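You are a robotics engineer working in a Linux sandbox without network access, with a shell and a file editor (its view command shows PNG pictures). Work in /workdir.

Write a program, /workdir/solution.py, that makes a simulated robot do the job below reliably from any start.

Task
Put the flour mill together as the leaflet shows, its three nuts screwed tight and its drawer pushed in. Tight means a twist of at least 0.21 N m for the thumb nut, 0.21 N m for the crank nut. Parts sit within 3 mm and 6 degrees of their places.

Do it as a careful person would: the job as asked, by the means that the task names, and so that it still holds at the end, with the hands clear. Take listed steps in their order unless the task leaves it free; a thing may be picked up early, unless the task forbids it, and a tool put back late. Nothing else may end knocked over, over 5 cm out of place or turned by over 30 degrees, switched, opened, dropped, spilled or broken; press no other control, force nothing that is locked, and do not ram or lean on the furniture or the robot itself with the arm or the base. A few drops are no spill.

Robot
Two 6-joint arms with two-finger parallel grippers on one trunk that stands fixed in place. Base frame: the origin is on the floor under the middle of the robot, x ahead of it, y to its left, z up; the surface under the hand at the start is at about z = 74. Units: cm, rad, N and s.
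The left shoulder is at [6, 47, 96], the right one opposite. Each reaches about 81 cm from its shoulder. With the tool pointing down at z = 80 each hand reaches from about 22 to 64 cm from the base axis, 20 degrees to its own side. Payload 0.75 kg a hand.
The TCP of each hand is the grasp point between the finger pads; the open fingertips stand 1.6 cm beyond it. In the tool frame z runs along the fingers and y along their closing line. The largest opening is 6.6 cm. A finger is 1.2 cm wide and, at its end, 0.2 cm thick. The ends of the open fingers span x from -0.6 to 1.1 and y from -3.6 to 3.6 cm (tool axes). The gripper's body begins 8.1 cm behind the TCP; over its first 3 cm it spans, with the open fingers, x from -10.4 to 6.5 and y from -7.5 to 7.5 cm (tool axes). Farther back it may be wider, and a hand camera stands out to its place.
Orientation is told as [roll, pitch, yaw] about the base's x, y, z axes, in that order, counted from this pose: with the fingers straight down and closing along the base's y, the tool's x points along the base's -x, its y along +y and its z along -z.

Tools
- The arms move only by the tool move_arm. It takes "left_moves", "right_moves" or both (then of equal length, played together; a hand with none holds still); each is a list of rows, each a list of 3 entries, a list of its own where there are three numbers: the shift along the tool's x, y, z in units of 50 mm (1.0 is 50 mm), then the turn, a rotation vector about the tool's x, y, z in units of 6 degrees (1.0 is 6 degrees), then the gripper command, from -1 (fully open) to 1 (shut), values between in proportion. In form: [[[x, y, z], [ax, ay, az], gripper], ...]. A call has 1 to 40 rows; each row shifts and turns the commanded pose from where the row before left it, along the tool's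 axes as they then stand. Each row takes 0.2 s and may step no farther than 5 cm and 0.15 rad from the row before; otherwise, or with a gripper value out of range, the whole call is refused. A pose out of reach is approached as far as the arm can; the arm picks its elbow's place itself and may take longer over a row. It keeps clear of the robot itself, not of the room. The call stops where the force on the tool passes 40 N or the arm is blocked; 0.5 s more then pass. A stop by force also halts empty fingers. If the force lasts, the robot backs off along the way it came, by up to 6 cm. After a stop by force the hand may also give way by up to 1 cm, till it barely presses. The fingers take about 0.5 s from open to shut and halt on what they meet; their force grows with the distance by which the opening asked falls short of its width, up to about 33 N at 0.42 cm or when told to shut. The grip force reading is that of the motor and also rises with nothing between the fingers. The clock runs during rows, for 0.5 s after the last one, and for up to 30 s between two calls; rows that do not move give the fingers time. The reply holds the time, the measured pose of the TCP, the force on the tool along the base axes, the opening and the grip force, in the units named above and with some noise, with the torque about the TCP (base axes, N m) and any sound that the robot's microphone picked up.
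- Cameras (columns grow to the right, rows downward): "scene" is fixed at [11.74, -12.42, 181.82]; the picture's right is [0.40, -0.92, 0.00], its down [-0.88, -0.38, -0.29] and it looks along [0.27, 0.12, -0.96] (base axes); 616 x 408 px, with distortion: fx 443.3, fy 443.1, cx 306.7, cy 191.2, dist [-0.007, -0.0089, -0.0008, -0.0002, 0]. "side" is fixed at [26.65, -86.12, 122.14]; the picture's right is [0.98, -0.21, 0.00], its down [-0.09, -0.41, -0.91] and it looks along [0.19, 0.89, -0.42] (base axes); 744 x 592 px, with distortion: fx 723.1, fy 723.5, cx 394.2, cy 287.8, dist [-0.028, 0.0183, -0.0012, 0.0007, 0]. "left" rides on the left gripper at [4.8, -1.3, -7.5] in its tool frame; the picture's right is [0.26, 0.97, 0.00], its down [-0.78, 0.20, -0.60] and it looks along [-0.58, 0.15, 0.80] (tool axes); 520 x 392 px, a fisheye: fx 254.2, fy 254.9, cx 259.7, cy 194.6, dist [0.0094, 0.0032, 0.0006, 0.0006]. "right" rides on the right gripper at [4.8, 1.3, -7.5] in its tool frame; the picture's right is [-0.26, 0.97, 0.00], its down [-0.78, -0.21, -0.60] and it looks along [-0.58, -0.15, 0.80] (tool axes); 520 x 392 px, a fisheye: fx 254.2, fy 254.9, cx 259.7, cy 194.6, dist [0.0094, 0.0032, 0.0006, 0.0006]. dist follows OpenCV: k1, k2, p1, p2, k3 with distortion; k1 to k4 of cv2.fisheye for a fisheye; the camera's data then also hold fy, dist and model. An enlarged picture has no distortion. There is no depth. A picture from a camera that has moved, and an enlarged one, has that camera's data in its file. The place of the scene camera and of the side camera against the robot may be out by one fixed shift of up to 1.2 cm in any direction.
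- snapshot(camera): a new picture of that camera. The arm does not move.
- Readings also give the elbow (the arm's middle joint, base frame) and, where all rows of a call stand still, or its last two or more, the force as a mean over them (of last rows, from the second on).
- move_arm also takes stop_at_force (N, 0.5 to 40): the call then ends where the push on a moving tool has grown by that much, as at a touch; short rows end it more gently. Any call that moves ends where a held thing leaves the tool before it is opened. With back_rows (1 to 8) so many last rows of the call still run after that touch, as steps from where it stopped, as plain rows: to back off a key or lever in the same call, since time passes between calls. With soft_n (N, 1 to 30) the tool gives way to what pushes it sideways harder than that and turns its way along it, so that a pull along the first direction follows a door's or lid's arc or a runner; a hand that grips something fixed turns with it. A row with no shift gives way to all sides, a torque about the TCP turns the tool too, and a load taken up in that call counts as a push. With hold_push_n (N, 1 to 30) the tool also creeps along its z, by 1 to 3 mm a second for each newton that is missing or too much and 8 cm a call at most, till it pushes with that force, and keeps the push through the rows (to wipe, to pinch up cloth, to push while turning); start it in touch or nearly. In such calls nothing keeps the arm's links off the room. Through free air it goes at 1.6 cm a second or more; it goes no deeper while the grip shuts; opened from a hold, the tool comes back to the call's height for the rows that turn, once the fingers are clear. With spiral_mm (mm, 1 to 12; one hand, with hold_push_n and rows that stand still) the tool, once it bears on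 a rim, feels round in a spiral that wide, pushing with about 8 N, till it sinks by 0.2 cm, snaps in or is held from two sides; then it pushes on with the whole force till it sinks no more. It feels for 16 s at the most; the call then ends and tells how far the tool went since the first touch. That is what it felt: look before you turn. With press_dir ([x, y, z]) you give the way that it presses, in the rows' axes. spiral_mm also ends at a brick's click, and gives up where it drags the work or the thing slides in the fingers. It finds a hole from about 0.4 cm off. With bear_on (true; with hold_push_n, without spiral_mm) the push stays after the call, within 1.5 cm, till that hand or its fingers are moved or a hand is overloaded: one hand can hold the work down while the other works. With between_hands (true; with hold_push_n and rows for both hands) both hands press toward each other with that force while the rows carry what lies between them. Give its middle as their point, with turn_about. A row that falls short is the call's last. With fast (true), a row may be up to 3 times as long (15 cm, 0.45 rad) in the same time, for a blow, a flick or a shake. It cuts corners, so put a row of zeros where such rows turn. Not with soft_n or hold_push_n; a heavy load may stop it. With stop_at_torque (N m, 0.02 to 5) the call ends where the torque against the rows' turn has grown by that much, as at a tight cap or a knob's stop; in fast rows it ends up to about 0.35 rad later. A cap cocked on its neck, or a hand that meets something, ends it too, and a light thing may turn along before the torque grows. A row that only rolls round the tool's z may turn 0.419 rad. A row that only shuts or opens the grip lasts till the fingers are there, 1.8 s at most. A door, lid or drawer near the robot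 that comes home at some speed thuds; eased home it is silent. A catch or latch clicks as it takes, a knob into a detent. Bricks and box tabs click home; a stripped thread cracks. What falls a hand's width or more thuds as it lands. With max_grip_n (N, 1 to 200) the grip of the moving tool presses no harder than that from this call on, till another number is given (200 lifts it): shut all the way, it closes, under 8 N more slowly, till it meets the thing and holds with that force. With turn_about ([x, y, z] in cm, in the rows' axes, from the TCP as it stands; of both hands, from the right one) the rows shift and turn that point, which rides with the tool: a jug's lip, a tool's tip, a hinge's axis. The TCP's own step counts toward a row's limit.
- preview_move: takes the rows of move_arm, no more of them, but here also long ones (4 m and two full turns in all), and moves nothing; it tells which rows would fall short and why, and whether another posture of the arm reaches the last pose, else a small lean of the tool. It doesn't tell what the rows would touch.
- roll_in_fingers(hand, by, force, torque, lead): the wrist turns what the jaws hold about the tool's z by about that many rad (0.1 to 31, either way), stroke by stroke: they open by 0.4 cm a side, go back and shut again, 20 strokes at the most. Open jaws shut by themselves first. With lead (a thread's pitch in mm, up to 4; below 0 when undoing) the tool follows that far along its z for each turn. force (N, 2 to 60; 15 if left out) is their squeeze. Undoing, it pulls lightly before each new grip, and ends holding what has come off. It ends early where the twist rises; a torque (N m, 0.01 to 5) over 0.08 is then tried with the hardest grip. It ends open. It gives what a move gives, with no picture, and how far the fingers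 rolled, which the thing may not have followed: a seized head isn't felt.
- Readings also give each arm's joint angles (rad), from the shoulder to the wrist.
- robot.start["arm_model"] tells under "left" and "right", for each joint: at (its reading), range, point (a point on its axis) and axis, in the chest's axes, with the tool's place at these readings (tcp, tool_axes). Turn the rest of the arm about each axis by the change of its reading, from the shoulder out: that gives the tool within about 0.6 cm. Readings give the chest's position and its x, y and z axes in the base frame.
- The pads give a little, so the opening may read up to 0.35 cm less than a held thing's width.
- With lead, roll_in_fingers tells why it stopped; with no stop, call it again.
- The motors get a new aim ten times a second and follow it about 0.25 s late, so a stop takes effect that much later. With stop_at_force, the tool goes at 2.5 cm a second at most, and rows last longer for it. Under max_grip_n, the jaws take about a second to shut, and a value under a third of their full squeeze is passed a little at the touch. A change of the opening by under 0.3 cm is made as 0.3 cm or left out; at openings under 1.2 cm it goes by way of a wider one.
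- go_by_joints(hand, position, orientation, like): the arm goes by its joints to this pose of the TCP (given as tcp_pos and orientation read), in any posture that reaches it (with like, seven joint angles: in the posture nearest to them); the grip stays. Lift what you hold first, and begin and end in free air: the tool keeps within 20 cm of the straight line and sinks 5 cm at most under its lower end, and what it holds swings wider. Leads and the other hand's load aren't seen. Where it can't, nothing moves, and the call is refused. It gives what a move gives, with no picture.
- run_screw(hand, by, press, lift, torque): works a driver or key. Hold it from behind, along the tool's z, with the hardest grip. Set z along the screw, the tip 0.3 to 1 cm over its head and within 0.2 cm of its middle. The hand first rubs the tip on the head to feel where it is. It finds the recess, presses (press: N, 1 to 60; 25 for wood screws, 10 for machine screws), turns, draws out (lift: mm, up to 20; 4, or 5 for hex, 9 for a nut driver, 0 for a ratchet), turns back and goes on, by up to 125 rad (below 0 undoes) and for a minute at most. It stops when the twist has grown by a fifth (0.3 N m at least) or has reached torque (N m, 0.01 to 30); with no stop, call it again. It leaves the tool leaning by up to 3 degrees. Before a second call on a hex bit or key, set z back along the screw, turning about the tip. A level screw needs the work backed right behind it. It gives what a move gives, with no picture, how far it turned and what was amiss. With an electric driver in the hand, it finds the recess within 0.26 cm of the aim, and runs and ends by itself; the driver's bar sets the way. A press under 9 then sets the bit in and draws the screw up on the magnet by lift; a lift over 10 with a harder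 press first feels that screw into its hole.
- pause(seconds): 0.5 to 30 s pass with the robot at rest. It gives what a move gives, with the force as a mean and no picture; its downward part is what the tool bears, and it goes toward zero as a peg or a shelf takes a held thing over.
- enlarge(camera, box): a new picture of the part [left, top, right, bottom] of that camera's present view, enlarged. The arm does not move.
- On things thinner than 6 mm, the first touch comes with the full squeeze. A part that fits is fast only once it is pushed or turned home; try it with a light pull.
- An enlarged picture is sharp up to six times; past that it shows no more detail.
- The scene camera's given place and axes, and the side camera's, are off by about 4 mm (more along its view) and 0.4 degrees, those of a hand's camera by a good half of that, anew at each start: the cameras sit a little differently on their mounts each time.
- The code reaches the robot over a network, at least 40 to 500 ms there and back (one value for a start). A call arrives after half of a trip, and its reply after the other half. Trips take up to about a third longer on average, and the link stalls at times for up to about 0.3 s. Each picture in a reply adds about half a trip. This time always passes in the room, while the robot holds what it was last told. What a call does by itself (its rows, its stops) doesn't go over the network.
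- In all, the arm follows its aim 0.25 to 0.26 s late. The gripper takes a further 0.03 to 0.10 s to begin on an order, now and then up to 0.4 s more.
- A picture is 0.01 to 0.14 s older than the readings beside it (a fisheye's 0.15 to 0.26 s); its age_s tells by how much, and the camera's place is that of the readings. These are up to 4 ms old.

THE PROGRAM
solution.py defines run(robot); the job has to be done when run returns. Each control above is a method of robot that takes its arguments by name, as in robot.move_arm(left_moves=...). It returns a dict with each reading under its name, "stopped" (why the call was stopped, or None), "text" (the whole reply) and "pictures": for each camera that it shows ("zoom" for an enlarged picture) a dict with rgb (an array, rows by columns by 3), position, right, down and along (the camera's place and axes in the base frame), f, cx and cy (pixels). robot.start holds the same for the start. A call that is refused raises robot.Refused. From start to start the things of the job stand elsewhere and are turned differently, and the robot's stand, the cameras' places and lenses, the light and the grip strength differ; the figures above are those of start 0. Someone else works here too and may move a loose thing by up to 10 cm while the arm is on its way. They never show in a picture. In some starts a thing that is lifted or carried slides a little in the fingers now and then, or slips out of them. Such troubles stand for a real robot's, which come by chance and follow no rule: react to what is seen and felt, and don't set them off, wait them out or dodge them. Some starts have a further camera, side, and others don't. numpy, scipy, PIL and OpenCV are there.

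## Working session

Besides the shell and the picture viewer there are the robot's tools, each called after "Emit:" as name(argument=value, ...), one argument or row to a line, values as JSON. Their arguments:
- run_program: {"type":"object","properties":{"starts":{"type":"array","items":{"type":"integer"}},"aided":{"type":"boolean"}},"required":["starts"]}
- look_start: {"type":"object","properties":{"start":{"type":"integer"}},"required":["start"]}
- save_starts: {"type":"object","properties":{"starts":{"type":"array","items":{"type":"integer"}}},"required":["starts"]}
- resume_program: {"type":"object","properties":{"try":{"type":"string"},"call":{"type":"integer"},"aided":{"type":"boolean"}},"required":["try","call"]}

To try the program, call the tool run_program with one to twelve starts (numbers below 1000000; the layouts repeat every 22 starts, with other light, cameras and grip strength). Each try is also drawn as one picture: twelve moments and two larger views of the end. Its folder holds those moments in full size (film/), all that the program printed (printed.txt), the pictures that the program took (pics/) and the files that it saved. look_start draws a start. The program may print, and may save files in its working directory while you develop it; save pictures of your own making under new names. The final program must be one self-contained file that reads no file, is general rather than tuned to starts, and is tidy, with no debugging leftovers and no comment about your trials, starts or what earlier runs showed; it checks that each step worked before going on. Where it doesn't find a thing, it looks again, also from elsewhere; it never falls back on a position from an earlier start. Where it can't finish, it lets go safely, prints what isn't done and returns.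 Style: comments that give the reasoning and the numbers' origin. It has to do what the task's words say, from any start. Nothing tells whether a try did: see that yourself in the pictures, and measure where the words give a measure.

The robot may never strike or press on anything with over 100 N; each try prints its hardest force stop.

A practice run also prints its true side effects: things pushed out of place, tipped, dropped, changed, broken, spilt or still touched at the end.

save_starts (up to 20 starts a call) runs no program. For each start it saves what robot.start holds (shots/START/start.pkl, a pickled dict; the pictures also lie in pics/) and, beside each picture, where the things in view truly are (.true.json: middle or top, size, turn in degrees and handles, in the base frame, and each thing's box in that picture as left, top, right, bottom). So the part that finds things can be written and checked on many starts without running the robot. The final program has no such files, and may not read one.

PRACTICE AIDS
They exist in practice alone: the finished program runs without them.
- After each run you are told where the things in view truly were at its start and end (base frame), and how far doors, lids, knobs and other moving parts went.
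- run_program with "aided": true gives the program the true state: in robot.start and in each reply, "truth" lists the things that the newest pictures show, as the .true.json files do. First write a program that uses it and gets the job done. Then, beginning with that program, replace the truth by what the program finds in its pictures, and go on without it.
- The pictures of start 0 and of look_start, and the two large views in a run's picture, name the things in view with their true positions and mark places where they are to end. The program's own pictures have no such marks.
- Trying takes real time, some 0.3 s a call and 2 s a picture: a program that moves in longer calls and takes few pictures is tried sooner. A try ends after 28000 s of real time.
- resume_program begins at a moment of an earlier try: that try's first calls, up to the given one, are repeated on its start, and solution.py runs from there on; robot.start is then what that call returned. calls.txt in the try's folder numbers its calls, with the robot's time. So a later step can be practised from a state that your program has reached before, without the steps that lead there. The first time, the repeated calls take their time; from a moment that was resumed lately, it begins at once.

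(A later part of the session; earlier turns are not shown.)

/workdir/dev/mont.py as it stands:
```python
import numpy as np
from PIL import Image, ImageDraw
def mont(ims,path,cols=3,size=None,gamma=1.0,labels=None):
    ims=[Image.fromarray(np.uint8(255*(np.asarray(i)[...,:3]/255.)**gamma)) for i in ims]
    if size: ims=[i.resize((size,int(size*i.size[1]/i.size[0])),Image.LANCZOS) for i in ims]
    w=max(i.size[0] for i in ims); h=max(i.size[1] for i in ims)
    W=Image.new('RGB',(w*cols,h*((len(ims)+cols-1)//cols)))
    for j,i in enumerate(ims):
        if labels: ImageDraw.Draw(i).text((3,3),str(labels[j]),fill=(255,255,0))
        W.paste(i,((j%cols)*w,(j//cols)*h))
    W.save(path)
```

```bash
cd /workdir; cat src/70_paths.py src/75_parts.py src/80_hands.py
```

```text
# ---------------------------------------------------------------------------
# Keeping clear
# ---------------------------------------------------------------------------

def link_spine(arm, q):
    """Points along forearm and wrist; the links lie within LINK_RADIUS of them."""
    T, points, _ = chain(q)
    return arm.shoulder + np.concatenate([np.linspace(points[2], points[3], 9), [apply(T, (0, 0, -17))]])


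LINK_RADIUS = 4.2


class Space:
    """What one arm must keep clear of, as things stand now."""

    def __init__(self, world, arm, without=(), extra=(), moved=None):
        self.arm = arm
        moved = moved or {}
        clouds = [apply(moved.get(t, t.pose), t.cloud) for t in world.things
                  if t.known and t.parent is not arm and t not in without]
        other = world.other(arm)
        if other not in without:
            clouds += [apply(other.pose, other.palm_cloud), apply(other.pose, finger_cloud(round(other.gap, 1))),
                       (link_spine(other, other.q)[:, None] + LINK_RADIUS * BALL).reshape(-1, 3)]
        self.tree = cKDTree(np.concatenate(clouds + list(extra) + world.surroundings))

    def room(self, points, most=4.0):
        return min(most, float(self.tree.query(points, distance_upper_bound=most)[0].min()))

    def hand_room(self, T, q, gap, load=None, most=4.0, low=0.0):
        """The least distance from the arm, and from its load (points in the tool's axes), to anything.

        Fingertips that are meant to go near what a part stands on are counted as `low` higher.
        """
        body = apply(T, self.arm.palm_cloud)
        rest = apply(raised(T, low), finger_cloud(round(gap, 1)))
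        if load is not None:
            rest = np.concatenate([rest, apply(T, load)])
        return min(self.room(np.concatenate([body, rest]), most), body[:, 2].min() - TABLE,
                   self.room(link_spine(self.arm, q), most + LINK_RADIUS) - LINK_RADIUS,
                   2 * (rest[:, 2].min() - TABLE) + 0.5)


BALL = unit([v for v in itertools.product((-1, 0, 1), repeat=3) if any(v)])


def joint_line(a, b):
    """Angles from a to b, in rows that move the tool by 3 cm and 0.13 rad at most."""
    J = joint_slopes((a + b) / 2) @ (b - a)
    n = int(max(norm(J[:3]) / 3.0, norm(J[3:]) / 0.13, np.abs(b - a).max() / 0.13)) + 1
    return list(np.linspace(a, b, n + 1)[1:])


def ways_out(arm, space, T, gap, load):
    """Straight ways up, or back along the fingers and up, that lose no room: (length, list of angles)."""
    first = arm.angles_for(T, 0.15)
    if first is None:
        first = arm.q
    least = space.hand_room(T, first, gap, load)
    ways = [(0.0, [first], least)]
    inward = unit((arm.shoulder - T[:3, 3]) * (1, 1, 0))
    for direction, after in ((UP, UP), (UP, unit(UP + inward)), (-T[:3, 2], UP), (-T[:3, 2], unit(UP + inward))):
        path, here = [first], T
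        for k in range(1, 15):
            here = shifted(here, 2.0 * (direction if k <= 3 else after))
            q = arm.angles_for(here, 0.05)
            room = space.hand_room(here, q, gap, load) if q is not None else -1
            if room < min(least - 0.25, 1.5) or room < 0.15:
                break
            path = path + [q]
            if k % 2 == 0 or k == 1:
                ways.append((2.0 * k, path, room))
    return ways


def route(world, arm, goal):
    """Angles that lead the arm and its load to the goal with room to spare."""
    space = Space(world, arm)
    load = apply(arm.held.local, arm.held.cloud) if arm.held else None
    arm.need(goal)
    outs, ins = (ways_out(arm, space, T, arm.gap, load) for T in (arm.pose, goal))
    pairs = sorted(itertools.product(outs, ins), key=lambda pair: pair[0][0] + pair[1][0])

    def clear(path, least):
        order = sorted(range(len(path)), key=lambda k: abs(k - len(path) / 2) % 4)
        return all(space.hand_room(arm.pose_at(path[k]), path[k], arm.gap, load, least + 0.1) >= least for k in order)

    for least, over in ((2.0, False), (2.0, True), (1.0, False), (1.0, True), (0.4, False)):
        for (_, out, room_a), (_, into, room_b) in pairs:
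            if min(room_a, room_b) < least:
                continue
            middle = joint_line(out[-1], into[-1])
            if over:  # by way of a posture that is drawn in and up
                via = (out[-1] + into[-1]) / 2 + (0, -0.5, 0.15, 0, 0, 0)
                middle = joint_line(out[-1], via) + joint_line(via, into[-1])
            if clear(middle, least):
                return out[1:] + middle + into[-2::-1]
    raise Trouble(f"no clear way for the {arm.side} arm")


def travel(world, arm, goal):
    """Go to a pose in free air; the last stretch is slowed, so that the arm ends as in a short move."""
    path = route(world, arm, goal)
    before = path[-2] if len(path) > 1 else arm.q
    arm.follow(path[:-1] + [before + share * (path[-1] - before) for share in (0.55, 0.85, 1)])
# ---------------------------------------------------------------------------
# The parts, and how they are held
# ---------------------------------------------------------------------------

# mesh; fold: in how many turns it fits; spot: the point of the part between the fingertips;
# width: its width there; headings: of the hand against the part (None: any); tilts: of the hand,
# the best first (degrees). A tilted hand reaches farther, and its camera sees the part's foot.
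Kind = collections.namedtuple("Kind", "mesh fold spot width headings tilts")
ROUND = 24
KINDS = {
    "base": Kind(base_mesh, 1, None, 0, None, ()),
    "board": Kind(board_mesh, 1, None, 0, None, ()),
    "bushing": Kind(bushing_mesh, ROUND, (0, 0, 1.3), 2.6, None, (35, 42, 25, 15)),
    "spindle": Kind(spindle_mesh, 4, (0, 0, 8.0), 1.0, None, (42, 35, 50, 25)),
    "burr": Kind(burr_mesh, 4, (0, 0, 2.25), 2.4, None, (42, 35, 48)),
    "housing": Kind(housing_mesh, 2, (0, 0, 2.8), 5.8, None, (42, 35, 48)),
    "hopper": Kind(hopper_mesh, ROUND, (0, 4.275, 4.75), 0.25, (0, 180), (20, 30, 10, 40)),
    "spacer": Kind(spacer_mesh, ROUND, (0, 0, 6.3), 1.6, None, (42, 35, 50, 25)),
    "bridge": Kind(bridge_mesh, 2, (0, 0, 0.2), 3.0, (0, 180), (35, 25, 42, 15)),
    "crank": Kind(crank_mesh, 1, (4.5, 0, 0.9), 1.3, (0, 180), (20, 30, 10, 40)),
    "thumb nut": Kind(thumb_nut_mesh, ROUND, (0, 0, 0.8), 2.8, None, (35, 42, 25, 15)),
    "crank nut": Kind(crank_nut_mesh, ROUND, (0, 0, 1.65), 2.95, None, (35, 42, 25, 15)),
    "drawer": Kind(drawer_mesh, 1, (0, -1, 2.5), 5.8, (90, 270), (35, 25, 42, 15)),
}
HOVER = 6.0      # from this far back along the fingers the hand's camera has a part in the middle of its view


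def hand_on(kind, heading, tilt):
    """The tool's pose in the axes of a part that it holds."""
    R = tool_axes(heading * DEG, tilt * DEG)
    # The part's axis leaves the pad near its lower corner, so that it crosses as much pad as can be.
    return pose(np.array(KINDS[kind].spot) - R @ (PAD_X + tilt / 160, 0, TIP), R)


def open_for(kind):
    return min(KINDS[kind].width + 1.6, WIDEST)


def backed(T, by):
    return T @ pose((0, 0, -by))


def ease(arm, space, poses, gap):
    """How well the hand fares in these poses: 0 at best, None where it cannot be."""
    path = []
    for T in poses:
        path.append(arm.angles_for(T))
        if path[-1] is None:
            return None
    room = 2.0
    for T, q in zip(poses, path):
        room = min(room, space.hand_room(T, q, gap, most=2.0, low=1.0))
        if room < 0.45:
            return None
    q = np.array(path)
    strain = (max(0.0, 0.7 - q[:, 2].min()) * 3 + max(0.0, 0.7 - q[:, 4].min()) * 3
              + 0.2 * np.abs(q[:, 3]).max() ** 2 + 0.05 * np.abs(q[:, 5]).max() ** 2)
    return -strain - (2.0 - room) ** 2 / 2


@functools.lru_cache(None)
def holds(kind):
    """The headings and tilts at which the hand is clear of the rest of the part."""
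    spec = KINDS[kind]
    own = cKDTree(spec.mesh().cloud(0.3))
    hand = np.concatenate([finger_cloud(open_for(kind)), palm_mesh(1.3).cloud(0.8), palm_mesh(-1.3).cloud(0.8)])
    return [(heading, tilt) for tilt in spec.tilts for heading in spec.headings or range(0, 360, 15)
            if own.query(apply(hand_on(kind, heading, tilt), hand), distance_upper_bound=1)[0].min() > 0.25]


def turns(kind):
    return [k * 2 * math.pi / KINDS[kind].fold for k in range(KINDS[kind].fold)]


def options(world, arm, thing, T, rise):
    """For each hold, the best ease of it where the thing has the pose T, and the thing's turn for that.

    The hand has to come and go along its fingers, and to move straight up by `rise`.
    """
    space, found, tried = Space(world, arm, without=(thing, world.other(arm))), {}, {}
    for hold, turn in itertools.product(holds(thing.kind), turns(thing.kind)):
        hand = spun(T, turn) @ hand_on(thing.kind, *hold)
        key = tuple(np.round(hand[:3].ravel(), 3))
        if key not in tried:
            poses = [hand, backed(hand, HOVER / 2), backed(hand, HOVER), raised(hand, rise / 2), raised(hand, rise)]
            tried[key] = ease(arm, space, poses, open_for(thing.kind))
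        if tried[key] is not None and (hold not in found or tried[key] > found[hold][0]):
            found[hold] = tried[key] - 0.15 * KINDS[thing.kind].tilts.index(hold[1]), turn
    return found
# ---------------------------------------------------------------------------
# Taking a part, and putting it in its place
# ---------------------------------------------------------------------------

# By how much a part may have moved unseen, a little or much.
SLID = (sigmas(0.12, 2), sigmas(0.5, 8))
PUSHED = (sigmas((0.3, 0.3, 0.01), (0.05, 0.05, 4)), sigmas((1.5, 1.5, 0.01), (0.05, 0.05, 15)))


def survey(world, arm, *_):
    """The hand camera's whole view. The things in it tell where the hand truly is."""
    picture = world.shoot(arm.side)
    near = [t for t in world.things if t.known and t.parent is not arm and norm(t.pose[:3, 3] - arm.pose[:3, 3]) < 32]
    return {t: world.see(picture, t, PUSHED[:1] if t.parent is None else SLID[:1]) for t in sorted(near, key=lambda t: -t.mesh.radius)}


def pick(world, arm, thing, hand, rise):
    """Take the thing; `hand` is the tool's pose in its axes. It ends lifted by `rise`."""
    spec, tip = KINDS[thing.kind], (PAD_X, 0, TIP)
    arm.grip(open_for(thing.kind))
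    travel(world, arm, backed(thing.pose @ hand, HOVER))
    survey(world, arm, PUSHED)
    if not world.look(arm.side, thing, PUSHED, border=1.5):
        raise Trouble(f"the {thing.kind} is not where it was")
    arm.follow(arm.line(backed(thing.pose @ hand, 2.0)))
    if not world.look(arm.side, thing, PUSHED):
        raise Trouble(f"the {thing.kind} is not where it was")
    arm.follow(arm.line(backed(thing.pose @ hand, 0.6), 0.5))
    for _ in range(4):
        way = arm.miss(thing.pose @ hand, tip)[:3]
        if norm(way) < 0.1:
            break
        arm.inch(way, tip)
    arm.grip(0)
    if not -0.45 < arm.gap - spec.width < 0.3:
        arm.grip(open_for(thing.kind))
        raise Trouble(f"the fingers missed the {thing.kind}")
    thing.hang_on(arm)
    thing.loosen(SLID[0])
    arm.held = thing
    arm.follow(arm.line(raised(arm.pose, rise), 0.6), free=False)
    if not world.look(arm.side, thing, SLID):
        raise Trouble(f"the {thing.kind} is not seen in the hand")


class Way:
    """The straight way on which a held part comes down to its seat, a pose in the base's axes."""

    def __init__(self, world, arm, seat):
        self.world, self.arm, self.held, self.seat = world, arm, arm.held, seat
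        self.aside = np.zeros(3)

    def part_at(self, height, aside=0.0):
        x, y, turn = self.aside + aside
        return self.world.base.pose @ self.seat @ flat(x, y, height, turn)

    def hand_at(self, height, aside=0.0):
        return self.part_at(height, aside) @ inverse(self.held.local)

    @property
    def offset(self):
        return untwist(inverse(self.part_at(0)) @ self.held.pose)

    @property
    def height(self):
        return self.offset[2]

    def along(self, path, free=False, push=0.0):
        self.arm.follow(path, free, -push * self.part_at(0)[:3, 2], self.held.local[:3, 3])

    def go(self, height, free=False, push=0.0):
        self.along(self.arm.line(self.hand_at(height), 0.6), free, push)

    def inch(self, height, free=False):
        if norm(self.offset[3:]) > 1.0 * DEG:  # shifts alone let the hand's tilt drift
            return self.go(height, free)
        self.arm.inch(self.part_at(height)[:3, 3] - self.held.pose[:3, 3], self.held.local[:3, 3], free)

    def sink(self, low, step, most):
        """Lower the part to this height, pushing with up to `most` N; False where it is held up."""
        push = 0.0
        while self.height > low + 0.1:
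            before = self.height
            goal = max(before - step, low - 0.15)
            if push or before - goal > 0.5:
                self.go(goal, push=push)
            else:
                self.inch(goal)
            print('      sink %.2f -> %.2f push %.0f' % (before, goal, push), self.offset[:3], self.offset[3:] / DEG, self.arm.reply[self.arm.side + "_ft_force"])
            if before - self.height < 0.3 * (before - goal):
                if push >= most:
                    return False
                push += 1.5
        return True

    def wiggle(self, reach, turn):
        """Rub the part about on what holds it up; True if it has sunk."""
        before, t = self.height, np.linspace(0, 2 * math.pi, 25)[1:]
        asides = np.c_[reach * np.sin(3 * t), reach * np.sin(4 * t), turn * np.sin(2 * t)]
        self.along([self.arm.need(self.hand_at(before - 0.1, aside)) for aside in asides], push=2.0)
        print('      wiggle', self.offset[:3], self.offset[3:] / DEG)
        return self.height < before - 0.2

    def sight(self, gate):
        """Look at the held part and at the mill, near where they meet."""
        world, held = self.world, self.held
        spots = np.concatenate([apply(held.pose, held.cloud[::5]), apply(self.part_at(gate), block((-1, 1), (-1, 1), (-1, 0)))])
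        picture = world.shoot(self.arm.side, spots, 0.6)
        held.loosen(sigmas(0.02, 0.3))
        seen = world.see(picture, held, SLID)
        for thing in [world.base] + [t for t in world.things if t.parent is world.base]:
            world.see(picture, thing)
        return seen


# Where a part is held up again and again, the aim is moved about by a little (cm, cm, rad).
DITHER = [(0, 0, 0), (0.07, 0, 0.05), (-0.07, 0, -0.05), (0, 0.07, 0), (0, -0.07, 0.09), (0.14, 0, -0.09),
          (-0.14, 0, 0), (0, 0.14, 0.05), (0, -0.14, -0.05)]


def edge_down(way, gate, free):
    """Look from just above a narrow place, and close in on it."""
    way.sight(gate)
    for _ in range(2):
        if way.height > gate + 0.4:
            way.inch(max(way.height - 0.35, gate + 0.2), free)
            print('      over', way.offset[:3], way.offset[3:] / DEG)


def work_down(way, low, step, most):
    """Lower the part to this height. Where it is held up: wiggle it, or lift it, look and try again."""
    for aside in DITHER:
        if way.sink(low, step, most) or way.wiggle(0.15, 0.07) and way.sink(low, step, most):
            way.aside = np.zeros(3)
            return
        stop, way.aside = way.height, np.array(aside)
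        print('   blocked at', stop)
        way.go(stop + 1.2)
        way.go(stop + 0.8)
        edge_down(way, stop, False)
    raise Trouble(f"the {way.held.kind} does not go on")


def lower(way, gates, low=0.0):
    """Bring the part down from over its first gate, a height at which its foot meets a narrow place."""
    way.go(gates[0] + 1.0, free=True)
    for gate in gates:
        print('  gate', gate)
        work_down(way, gate + 0.9, 1.5, 6.0)
        edge_down(way, gate, gate == gates[0])
        work_down(way, gate - 0.3, 0.3, 1.5)
    work_down(way, low + 0.25, 1.5, 6.0)
    way.go(low - 0.1, push=2.0)
    print('   seat', way.offset[:3], way.offset[3:] / DEG)


def let_go(world, arm, parent):
    thing = arm.held
    thing.hang_on(parent)
    thing.loosen(SLID[0])
    arm.held = None
    arm.grip(open_for(thing.kind))
    arm.follow(arm.line(backed(arm.pose, 3.0), 0.6), free=False)
    return world.look(arm.side, thing, SLID)
```

```bash
cd /workdir; cat dev/lib.py dev/rig.py dev/ovm.py dev/refit.py dev/layouts.py; ls runs | tail -8; ls runs/026_start0; tail -40 runs/026_start0/printed.txt | cut -c1-220
```

```text
"""Development: loads src/*.py into one namespace, with logging hooks."""
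import glob, os, pickle, sys, time, json
for _f in sorted(glob.glob('/workdir/src/*.py')): exec(compile(open(_f).read(),_f,'exec'))
np.set_printoptions(precision=2,suppress=True,linewidth=200)
cv2.setNumThreads(1)
NAMES={'flour mill base':'base','bushing':'bushing','spindle':'spindle','cone burr':'burr','burr housing':'housing','hopper':'hopper','spacer':'spacer','bridge bar':'bridge','crank':'crank','thumb nut':'thumb nut','crank nut':'crank nut','flour drawer':'drawer','mill parts board':'board'}
def true_pose(t):
    T=flat(t['centre'][0],t['centre'][1],t['foot_top_z'][0],t['yaw']*DEG)
    return T@pose((-4.89,0,0)) if t['name']=='crank' else T
def draw(pic,items,gamma=0.6):
    im=np.uint8(255*(pic.rgb/255.)**gamma).copy()
    for px,col in items:
        for x,y in px: cv2.circle(im,(int(round(x*16)),int(round(y*16))),10,col,-1,cv2.LINE_AA,4)
    return im
class Counted:
    """Counts calls, keeps the newest truth."""
    def __init__(s,robot,n=0): s._r=robot; s.n=n; s.start=robot.start; s.Refused=robot.Refused; s.truth={}; s.clock=0
    def __getattr__(s,name):
        if name.startswith('_'): raise AttributeError(name)
        f=getattr(s._r,name)
        def call(**kw):
            s.n+=1; r=f(**kw); s.clock=r.get('clock',s.clock)
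            if 'truth' in r: s.last_truth=r['truth']
            return r
        return call
    def __getstate__(s): return dict(n=s.n,start=None,truth={},clock=s.clock)
LOG=dict(fits=[],pic=None,n=0,robot=None,items=[],text=[])
_fit=fit
def flush():
    if LOG['pic'] is not None and LOG['items']:
        os.makedirs('ov',exist_ok=True); im=draw(LOG['pic'],LOG['items'])
        for k,t in enumerate(LOG['text']): cv2.putText(im,t,(3,12+13*k),0,0.42,(255,0,255),1,cv2.LINE_AA)
        cv2.imwrite('ov/%04d.jpg'%LOG['n'],im[...,::-1])
    LOG['items']=[]; LOG['text']=[]
def prior_key(name): return LOG['n'],name
def fit(picture,mesh,T,prior,screens):
    t0=time.process_time(); m=_fit(picture,mesh,T,prior,screens)
    if LOG['robot'] is None: return m
    if picture is not LOG['pic']: flush(); LOG['pic']=picture; LOG['n']=LOG['robot'].n
    name=getattr(mesh,'name','fingers')
    if m is None: return m
    T1=T@twist(m.twist); p,d=outline(picture,mesh,T1,screens,5)
    if LOG.get('last')==prior_key(name) and LOG['items'] and m.support<LOG['sup']+0.04 and norm(T[:3,3]-LOG['T'][:3,3])<0.01: return m
    LOG['T']=T
    LOG['items'].append((picture.project(apply(T1,p)),(0,255,0) if m.support>0.3 else (255,0,0)))
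    LOG['text'].append('%d %s sup %.2f odd %.1f'%(LOG['n'],name,m.support,m.oddness))
    print('   fit %d %-9s %s f%4d sup %.2f odd %.1f n %4d d'%(LOG['n'],name,picture.camera.name[:2],picture.f,m.support,m.oddness,m.count),np.r_[m.twist[:3]*10,m.twist[3:]/DEG].round(1),'%.2fs'%(time.process_time()-t0))
    LOG['last']=prior_key(name); LOG['sup']=m.support
    if m.support>0.25:
        os.makedirs('fits',exist_ok=True)
        if picture.camera.arm: pickle.dump(dict(name=name,T=T1,prior=prior,screens=None if screens is None else screens.astype(np.float32),pic={k:getattr(picture,k) for k in ('f','fy','centre','model','dist','told')},png=cv2.imencode('.jpg',picture.rgb,[1,97])[1]),open('fits/%04d_%s.pkl'%(LOG['n'],name.replace(' ','')),'wb'))
    return m
def save(world,tag,**more):
    flush(); os.makedirs('state',exist_ok=True); n=world.robot.n
    pickle.dump((world,more),open('state/%04d_%s.pkl'%(n,tag),'wb')); print('== saved',n,tag,'clock',world.robot.clock)
def load(path,robot):
    world,more=pickle.load(open(path,'rb')); r=world.robot; r._r=robot; r.start=robot.start; r.Refused=robot.Refused; LOG['robot']=r
    for a in world.arms: a.take(robot.start) if a.side+'_tcp_pos' in robot.start else None
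    return world,more
def show_truth(world,*things):
    tr=world.robot.snapshot(camera='side' if 'side' in world.cameras else 'scene').get('truth',[])
    for th in things:
        c=apply(th.pose,th.mesh.middle); cand=[t for t in tr if NAMES.get(t['name'])==th.kind]
        if not cand: print('   truth: no',th.kind); continue
        t=min(cand,key=lambda t:norm(c-t['centre'])); print('   truth',th.kind,t['centre'],'yaw',t['yaw'],'tilt',t['tilt'],'| belief',c,'yaw %.1f tilt %.1f'%(yaw_of(th.pose)/DEG,lean_of(th.pose)/DEG))
"""Aided set-up for trying primitives."""
import sys; sys.path.insert(0,'/workdir/dev')
import lib
from lib import *
def setup(robot):
    robot=Counted(robot); LOG['robot']=robot
    w=World(robot); w.surroundings=[]
    for a in w.arms:
        a.rest(); w.set_camera(a)
        a.follow(joint_line(a.q,a.need(pose((27,52*a.sign,110),tool_axes(0,0)))))
    truth=robot.snapshot(camera='scene')['truth']
    truth+=[t for t in robot.start['truth'] if t['name'] not in [u['name'] for u in truth]]
    for t in truth:
        if t['name'] in NAMES:
            k=NAMES[t['name']]; th=w.add(k,KINDS[k].mesh()); th.mesh.name=k; th.known=True
            th.reset(None,true_pose(t),sigmas((.3,.3,.01),(.05,.05,1.5)))
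    w.base=get(w,'base'); w.base.seat_z=0
    w.look('scene',w.base)
    if 'side' in w.cameras: w.look('side',w.base)
    return w
def get(w,k,i=0): return [t for t in w.things if t.kind==k][i]
def choose(w,th,seat,rise,arms=None):
    best=None
    for a in arms or w.arms:
        A=options(w,a,th,th.pose,3); B=options(w,a,th,seat,rise)
        for h in A:
            if h in B and (best is None or A[h][0]+B[h][0]>best[0]): best=(A[h][0]+B[h][0],a,h,A[h][1],B[h][1])
    print('choose',th.kind,best and (round(best[0],2),best[1].side,best[2],round(best[3]/DEG),round(best[4]/DEG)))
    return best
def park(w,a): travel(w,a,pose((27,45*a.sign,108),tool_axes(0,0.2)))
def take(w,th,seat,rise,arms=None,lift=3):
    _,a,h,t0,t1=choose(w,th,seat,rise,arms)
    o=w.other(a)
    if abs(o.pose[1,3])<35: park(w,o)
    th.local=spun(th.local,t0); A=np.eye(len(w.belief.cov)); A[np.ix_(th.index,th.index)]=adjoint(flat(0,0,0,-t0)); w.belief.cov=A@w.belief.cov@A.T
    pick(w,a,th,hand_on(th.kind,*h),lift)
    print('in hand',untwist(hand_on(th.kind,*h)@th.local)*[10,10,10,57,57,57],'gap',a.gap)
    return a,t1
def put(w,a,seat,gates,low=0):
    way=Way(w,a,seat)
    travel(w,a,way.hand_at(gates[0]+2.5)); survey(w,a); way.sight(gates[0])
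    lower(way,gates,low); return way
def finish(w,way):
    a=way.arm; th=a.held
    print(let_go(w,a,w.base),'rel',th.local[:3,3],'lean %.1f yaw %.1f'%(lean_of(th.local)/DEG,yaw_of(th.local)/DEG)); show_truth(w,th,w.base)
    th.reset(w.base,flat(*way.seat[:3,3],yaw_of(th.local)),sigmas((.03,.03,.02),(.25,.25,2)))
def stack(w,k,i,x,z,gates,ref=None,lift=3,arms=None):
    th=get(w,k,i); b=w.base; print('#####',k,i)
    seat=flat(x,0,z,yaw_of(get(w,ref).local) if ref else 0)
    a,turn=take(w,th,b.pose@seat,gates[0]+2.5,arms,lift); seat=spun(seat,turn); save(w,'held_'+k.replace(' ',''),seat=seat,side=a.side)
    finish(w,put(w,a,seat,gates)); save(w,k.replace(' ',''))
CHAIN=[('bushing',1,0,5.75,[1.05]),
 ('spindle',0,0,5.85,[1.8]),
 ('burr',0,0,8.2,[13.15,2.45],'spindle'),
 ('housing',0,0,6.8,[12.2]),
 ('spacer',0,-5.6,7.56,[11.44]),('spacer',1,5.6,7.56,[11.44]),
 ('hopper',0,0,10.72,[10.6,0.68]),
 ('bridge',0,0,16.36,[5.0,2.64]),
 ('bushing',0,0,16.31,[5.04,1.05])]
import sys,glob; sys.path.insert(0,'/workdir/dev')
from mont import *
run=sys.argv[1]; ids=sys.argv[2:]
fs=sorted(glob.glob(f'/workdir/runs/{run}/ov/*.jpg'))
num=lambda f:int(f[-8:-4])
if len(ids)==1 and '-' in ids[0]:
    a,b=map(int,ids[0].split('-')); fs=[f for f in fs if a<=num(f)<=b]
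else: fs=[min(fs,key=lambda f:abs(num(f)-int(i))) for i in ids]
cols=2 if len(fs)<=4 else 3 if len(fs)<=9 else 4 if len(fs)<=16 else 5
def sq(f):
    im=Image.open(f); s=(1400//cols)/max(im.size); return im.resize((int(im.size[0]*s),int(im.size[1]*s)),Image.LANCZOS)
mont([sq(f) for f in fs[:25]],'/workdir/pics/m.png',cols)
import sys; sys.path.insert(0,'/workdir/dev')
from lib import *; from mont import *
np.set_printoptions(precision=3,suppress=True,linewidth=200)
def views_of(name,runs,most=24,minf=0,sup=0.5):
    fs=[f for r in runs for f in sorted(glob.glob(f'/workdir/runs/{r}/fits/*_{name.replace(" ","")}.pkl'))]
    out=[]
    for f in fs:
        d=pickle.load(open(f,'rb')); p=d['pic']
        pic=Picture(dict(rgb=cv2.imdecode(d['png'],1),f=p['f'],fy=p['fy'],cx=p['centre'][0],cy=p['centre'][1],model=p['model'],dist=p['dist'],right=p['told'][:3,0],down=p['told'][:3,1],along=p['told'][:3,2],position=p['told'][:3,3]))
        if pic.f/norm(d['T'][:3,3])<minf: continue
        out.append(dict(pic=pic,T=d['T'],T0=d['T'],screens=d['screens'],file=f))
    if len(out)>most: out=[out[i] for i in np.linspace(0,len(out)-1,most).astype(int)]
    return out
def locate(m,pts):
    a,b=m.edges[:,0],m.edges[:,1]; d=b-a
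    t=np.clip(((pts[:,None]-a)*d).sum(2)/(d*d).sum(1),0,1); dist=np.linalg.norm(a+t[...,None]*d-pts[:,None],axis=2); k=dist.argmin(1)
    return k,t[np.arange(len(pts)),k]
def refit(make,p,fix,views,iters=(6,5,4,3,3,2,2,1.5,1.5,1.2,1.2),sd0=0.15,show=9,tag='m'):
    p=dict(p); keys=[k for k in p if k not in fix]; p0=dict(p); K=len(keys)
    for it,sg in enumerate(iters):
        m=make(**p); N=K+6*len(views); H=np.zeros((N,N)); g=np.zeros(N); dm=[]
        for k in keys:
            e=make(**{**p,k:p[k]+1e-3}).edges
            dm.append((e-m.edges)[:,:2]/1e-3 if e.shape==m.edges.shape else np.zeros_like(m.edges[:,:2]))
        dm=np.array(dm); sup=[]
        for vi,v in enumerate(views):
            pic,T=v['pic'],v['T']; pts,d=outline(pic,m,T,v.get('screens'),spacing=4); o=K+6*vi
            dev=untwist(inverse(T)@v['T0']); s=np.array([.3,.3,.3,.03,.03,.03]); H[o:o+6,o:o+6]+=np.diag(1/s**2); g[o:o+6]+=dev/s**2
            if len(pts)<10: sup.append(0); continue
            px,nr=in_picture(pic,T,pts,d); sgv=max(sg*min(1,pic.f/norm(T[:3,3])/70),0.8)
            off,cl=pic.edges_across(px,nr,max(4,2.5*sgv)); e,w=snap(off,cl,np.zeros(len(px)),sgv)
            Jp=pixel_slopes(pic,T,pts,nr); k,t=locate(m,pts)
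            dP=dm[:,k,0]*(1-t)[None,:,None]+dm[:,k,1]*t[None,:,None]
            J=np.zeros((len(pts),N)); J[:,:K]=(dP*Jp[None,:,:3]).sum(2).T; J[:,o:o+6]=Jp
            ww=w/(sgv*sgv*4); H+=J.T@(J*ww[:,None]); g+=J.T@(ww*e); sup.append(w.mean())
        for i,k in enumerate(keys): H[i,i]+=1/sd0**2; g[i]+=(p0[k]-p[k])/sd0**2
        x=np.linalg.solve(H+1e-6*np.eye(N),g)
        for i,k in enumerate(keys): p[k]=float(p[k]+x[i])
        for vi,v in enumerate(views): v['T']=v['T']@twist(x[K+6*vi:][:6])
    sd=np.sqrt(np.diag(np.linalg.inv(H+1e-6*np.eye(N))))
    print(' '.join(f'{k}={p[k]:.3f}'+('?' if sd[i]>0.03 else '') for i,k in enumerate(keys))); print('   support',np.round(sup,2),'mean %.3f'%np.mean(sup))
    print('   mean shift in camera',np.mean([v['T'][:3,3]-v['T0'][:3,3] for v in views],0))
    m=make(**p); ims=[]
    for v in views:
        pts,d=outline(v['pic'],m,v['T'],v.get('screens'),spacing=6); ims.append(draw(v['pic'],[(v['pic'].project(apply(v['T'],pts)),(0,255,0))]))
    if show:
        sel=[ims[i] for i in np.linspace(0,len(ims)-1,min(show,len(ims))).astype(int)]; cols=2 if len(sel)<=4 else 3
        def sq(a):
            im=Image.fromarray(a); s=(1400//cols)/max(im.size); return im.resize((int(im.size[0]*s),int(im.size[1]*s)),Image.LANCZOS)
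        mont([sq(a) for a in sel],f'/workdir/pics/{tag}.png',cols)
    return p
import sys; sys.path.insert(0,'/workdir/dev')
from lib import *
def truth_of(s):
    seen={}
    for f in sorted(glob.glob(f'/workdir/shots/{s}/pics/*.true.json')):
        d=json.load(open(f)); d=d if isinstance(d,list) else d.get('things',d)
        for t in d: seen[(t['name'],tuple(t['centre']))]=t
    return list(seen.values())
if __name__=='__main__':
    for s in range(22):
        tr=truth_of(s); out=[]
        for k in ('base','board','housing','hopper','crank','drawer','thumb nut'):
            for t in tr:
                if NAMES.get(t['name'])==k: out.append('%s(%d,%d%s)'%(k[:3],t['centre'][0],t['centre'][1],',%d'%t['yaw'] if k in('base','housing','crank','drawer') else ''))
        st=pickle.load(open(f'/workdir/shots/{s}/start.pkl','rb'))
        print(s,' '.join(out),'side' if 'side' in st['pictures'] else '')
022_start0
022_start3
023_start0
024_start0
024_start1
025_start0
026_start0
026_start1
calls.txt
film
film.png
fits
ov
pics
printed.txt
solution.py
state
   fit 225 spindle   le f 254 sup 0.57 odd 1.0 n   57 d [ 0.3  0.   0.4 -0.   0.   0.1] 0.01s
   fit 225 spacer    le f 254 sup 0.46 odd 0.6 n   21 d [-0.1 -0.1 -0.1  0.  -0.   0. ] 0.01s
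   fit 226 spacer    le f 476 sup 0.60 odd 0.4 n  209 d [ 0.   0.  -0.1  0.   0.  -0. ] 0.05s
   fit 226 spacer    le f 476 sup 0.64 odd 1.1 n  201 d [-0.1  0.1 -0.6  0.4 -2.  -0.1] 0.03s
  gate 11.44
   fit 229 spacer    le f 484 sup 0.67 odd 0.7 n  181 d [-0.2  0.   0.  -0.   0.3 -2. ] 0.05s
      over [-0.04 -0.12 12.23] [-0.11  0.05  0.12]
      over [-0.08  0.   11.78] [-0.28 -0.07  0.23]
      sink 11.78 -> 11.48 push 0 [-0.09  0.1  11.69] [-0.1   0.15  0.34] [2.8, -4.8, 1.4]
      sink 11.69 -> 11.39 push 2 [ 0.23  0.13 11.2 ] [ 0.61 -0.37  0.44] [8.2, -16.2, 0.5]
      sink 11.20 -> 9.70 push 0 [-0.13  0.1  10.06] [0.44 0.28 0.32] [0.5, -1.0, 2.4]
      sink 10.06 -> 8.56 push 0 [-0.2   0.06  8.92] [0.28 0.53 0.26] [0.5, -0.7, 1.9]
      sink 8.92 -> 7.42 push 0 [-0.22  0.06  7.78] [0.4  0.45 0.44] [0.2, -0.9, 2.3]
      sink 7.78 -> 6.28 push 0 [-0.26  0.05  6.73] [0.13 0.42 0.53] [0.0, 0.5, 3.1]
      sink 6.73 -> 5.23 push 0 [-0.19  0.07  5.54] [0.33 0.33 0.16] [-2.9, 4.8, -0.3]
      sink 5.54 -> 4.04 push 0 [-0.22  0.04  4.54] [0.46 0.41 0.1 ] [0.4, 0.9, 2.2]
      sink 4.54 -> 3.04 push 0 [-0.18  0.05  3.31] [0.33 0.26 0.07] [-2.1, 6.0, 1.3]
      sink 3.31 -> 1.81 push 0 [-0.22  0.06  2.61] [0.24 0.41 0.59] [-4.2, 5.3, 6.2]
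      sink 2.61 -> 1.11 push 0 [-0.21  0.06  1.79] [0.32 0.55 0.47] [-3.5, 2.8, 4.7]
      sink 1.79 -> 0.29 push 0 [-0.19  0.08  0.84] [0.26 0.41 0.42] [-3.3, 3.6, 5.2]
      sink 0.84 -> 0.10 push 0 [-0.19  0.07  0.5 ] [0.23 0.34 0.34] [-4.6, 7.4, 4.2]
      sink 0.50 -> 0.10 push 0 [-0.19  0.07  0.47] [0.23 0.34 0.46] [-4.6, 7.4, 4.3]
      sink 0.47 -> 0.10 push 2 [-0.09  0.06  0.22] [ 0.46 -0.11  0.36] [4.2, -8.3, -2.4]
   seat [-0.05  0.05  0.04] [ 0.75 -0.28  0.52]
   fit 251 spacer    le f 581 sup 0.74 odd 1.1 n  208 d [-0.7 -0.1 -0.2 -1.   1.6 -0.3] 0.04s
True rel [5.67 0.1  7.58] lean 1.3 yaw -104.8
   truth spacer [46.3, -7.6, 86.0] yaw -180.0 tilt 0 | belief [46.35 -7.71 85.98] yaw 162.9 tilt 1.4
   truth base [46.5, -2.0, 83.5] yaw -92.0 tilt 0 | belief [46.58 -2.05 83.5 ] yaw -92.3 tilt 0.1
== saved 252 spacer clock 295.5
##### hopper 0
choose hopper (np.float64(-1.23), 'right', (180, 30), 300, 315)
   fit 258 base      ri f 254 sup 0.64 odd 1.4 n   38 d [  2.9 -14.7 -12.4   0.2  -3.    3.8] 0.04s
   fit 258 drawer    ri f 254 sup 0.53 odd 1.5 n  388 d [-3.5 -7.2  1.1  0.3  0.3  0.8] 0.03s
   fit 258 crank     ri f 254 sup 0.64 odd 0.9 n   93 d [ 0.5 -0.2  0.1 -0.1  0.2 -0.2] 0.02s
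   fit 258 hopper    ri f 254 sup 0.54 odd 2.1 n  508 d [ 0.4 -1.4  0.3  0.2 -0.2 -0.3] 0.03s
   fit 259 hopper    ri f 464 sup 0.79 odd 3.8 n  725 d [0.2 0.  0.8 0.1 0.1 0. ] 0.05s
   fit 262 hopper    ri f 355 sup 0.79 odd 1.6 n  717 d [ 0.7 -0.7  0.4 -0.   0.  -0.1] 0.10s
   fit 269 hopper    ri f 220 sup 0.16 odd 6.2 n  676 d [ 2.1 -0.1 -6.6  1.7 -4.7  0. ] 0.07s
TROUBLE the hopper is not seen in the hand
== saved 269 trouble clock 322.2
```

```bash
cd /workdir; python3 dev/ovm.py 026_start0 258 259 262 269; cp pics/m.png pics/m0.png; python3 dev/ovm.py 026_start1 96-106; tail -14 runs/026_start1/printed.txt | cut -c1-200; tail -18 runs/026_start0/calls.txt | cut -c1-200
```

```text
   truth base [47.1, 3.9, 83.5] yaw -89.0 tilt 0 | belief [47.21  3.8  83.5 ] yaw -89.3 tilt 0.0
== saved 90 spindle clock 121.3
##### burr 0
choose burr (np.float64(-0.81), 'left', (0, 42), 180, 0)
   fit 94 board     le f 254 sup 0.70 odd 1.5 n  216 d [ 1.4  0.6  0.2  0.1 -0.   0.1] 0.05s
   fit 94 bridge    le f 254 sup 0.61 odd 1.5 n  175 d [-0.7 -0.2  0.1  0.  -0.  -0.1] 0.02s
   fit 94 spacer    le f 254 sup 0.45 odd 0.8 n   45 d [ 0.1  0.3  0.  -0.   0.  -0. ] 0.01s
   fit 94 burr      le f 254 sup 0.70 odd 0.6 n  196 d [ 0.3  0.  -0.  -0.   0.   0. ] 0.02s
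   fit 94 crank nut le f 254 sup 0.76 odd 1.5 n  105 d [ 0.6  0.3  0.  -0.   0.  -0.2] 0.01s
   fit 94 bushing   le f 254 sup 0.61 odd 0.3 n   96 d [-0.   0.   0.1  0.   0.   0. ] 0.01s
   fit 95 burr      le f 846 sup 0.68 odd 2.7 n  261 d [-0.   0.3  0.1 -0.1 -0.   0.2] 0.03s
   fit 98 burr      le f 873 sup 0.66 odd 0.6 n  332 d [ 0.3  0.  -0.  -0.  -0.   0. ] 0.08s
TROUBLE the fingers missed the burr
== saved 102 trouble clock 138.3
252 295.8 s snapshot
253 303.8 s move_arm
254 304.9 s move_arm
255 309.4 s move_arm
256 310.5 s pause
257 311.5 s pause
258 311.6 s snapshot
259 312.0 s enlarge
260 313.7 s move_arm
261 314.8 s pause
262 314.8 s enlarge
263 316.3 s move_arm
264 317.5 s move_arm
265 318.4 s move_arm
266 319.6 s move_arm
267 321.1 s move_arm
268 322.2 s pause
269 322.2 s enlarge
```

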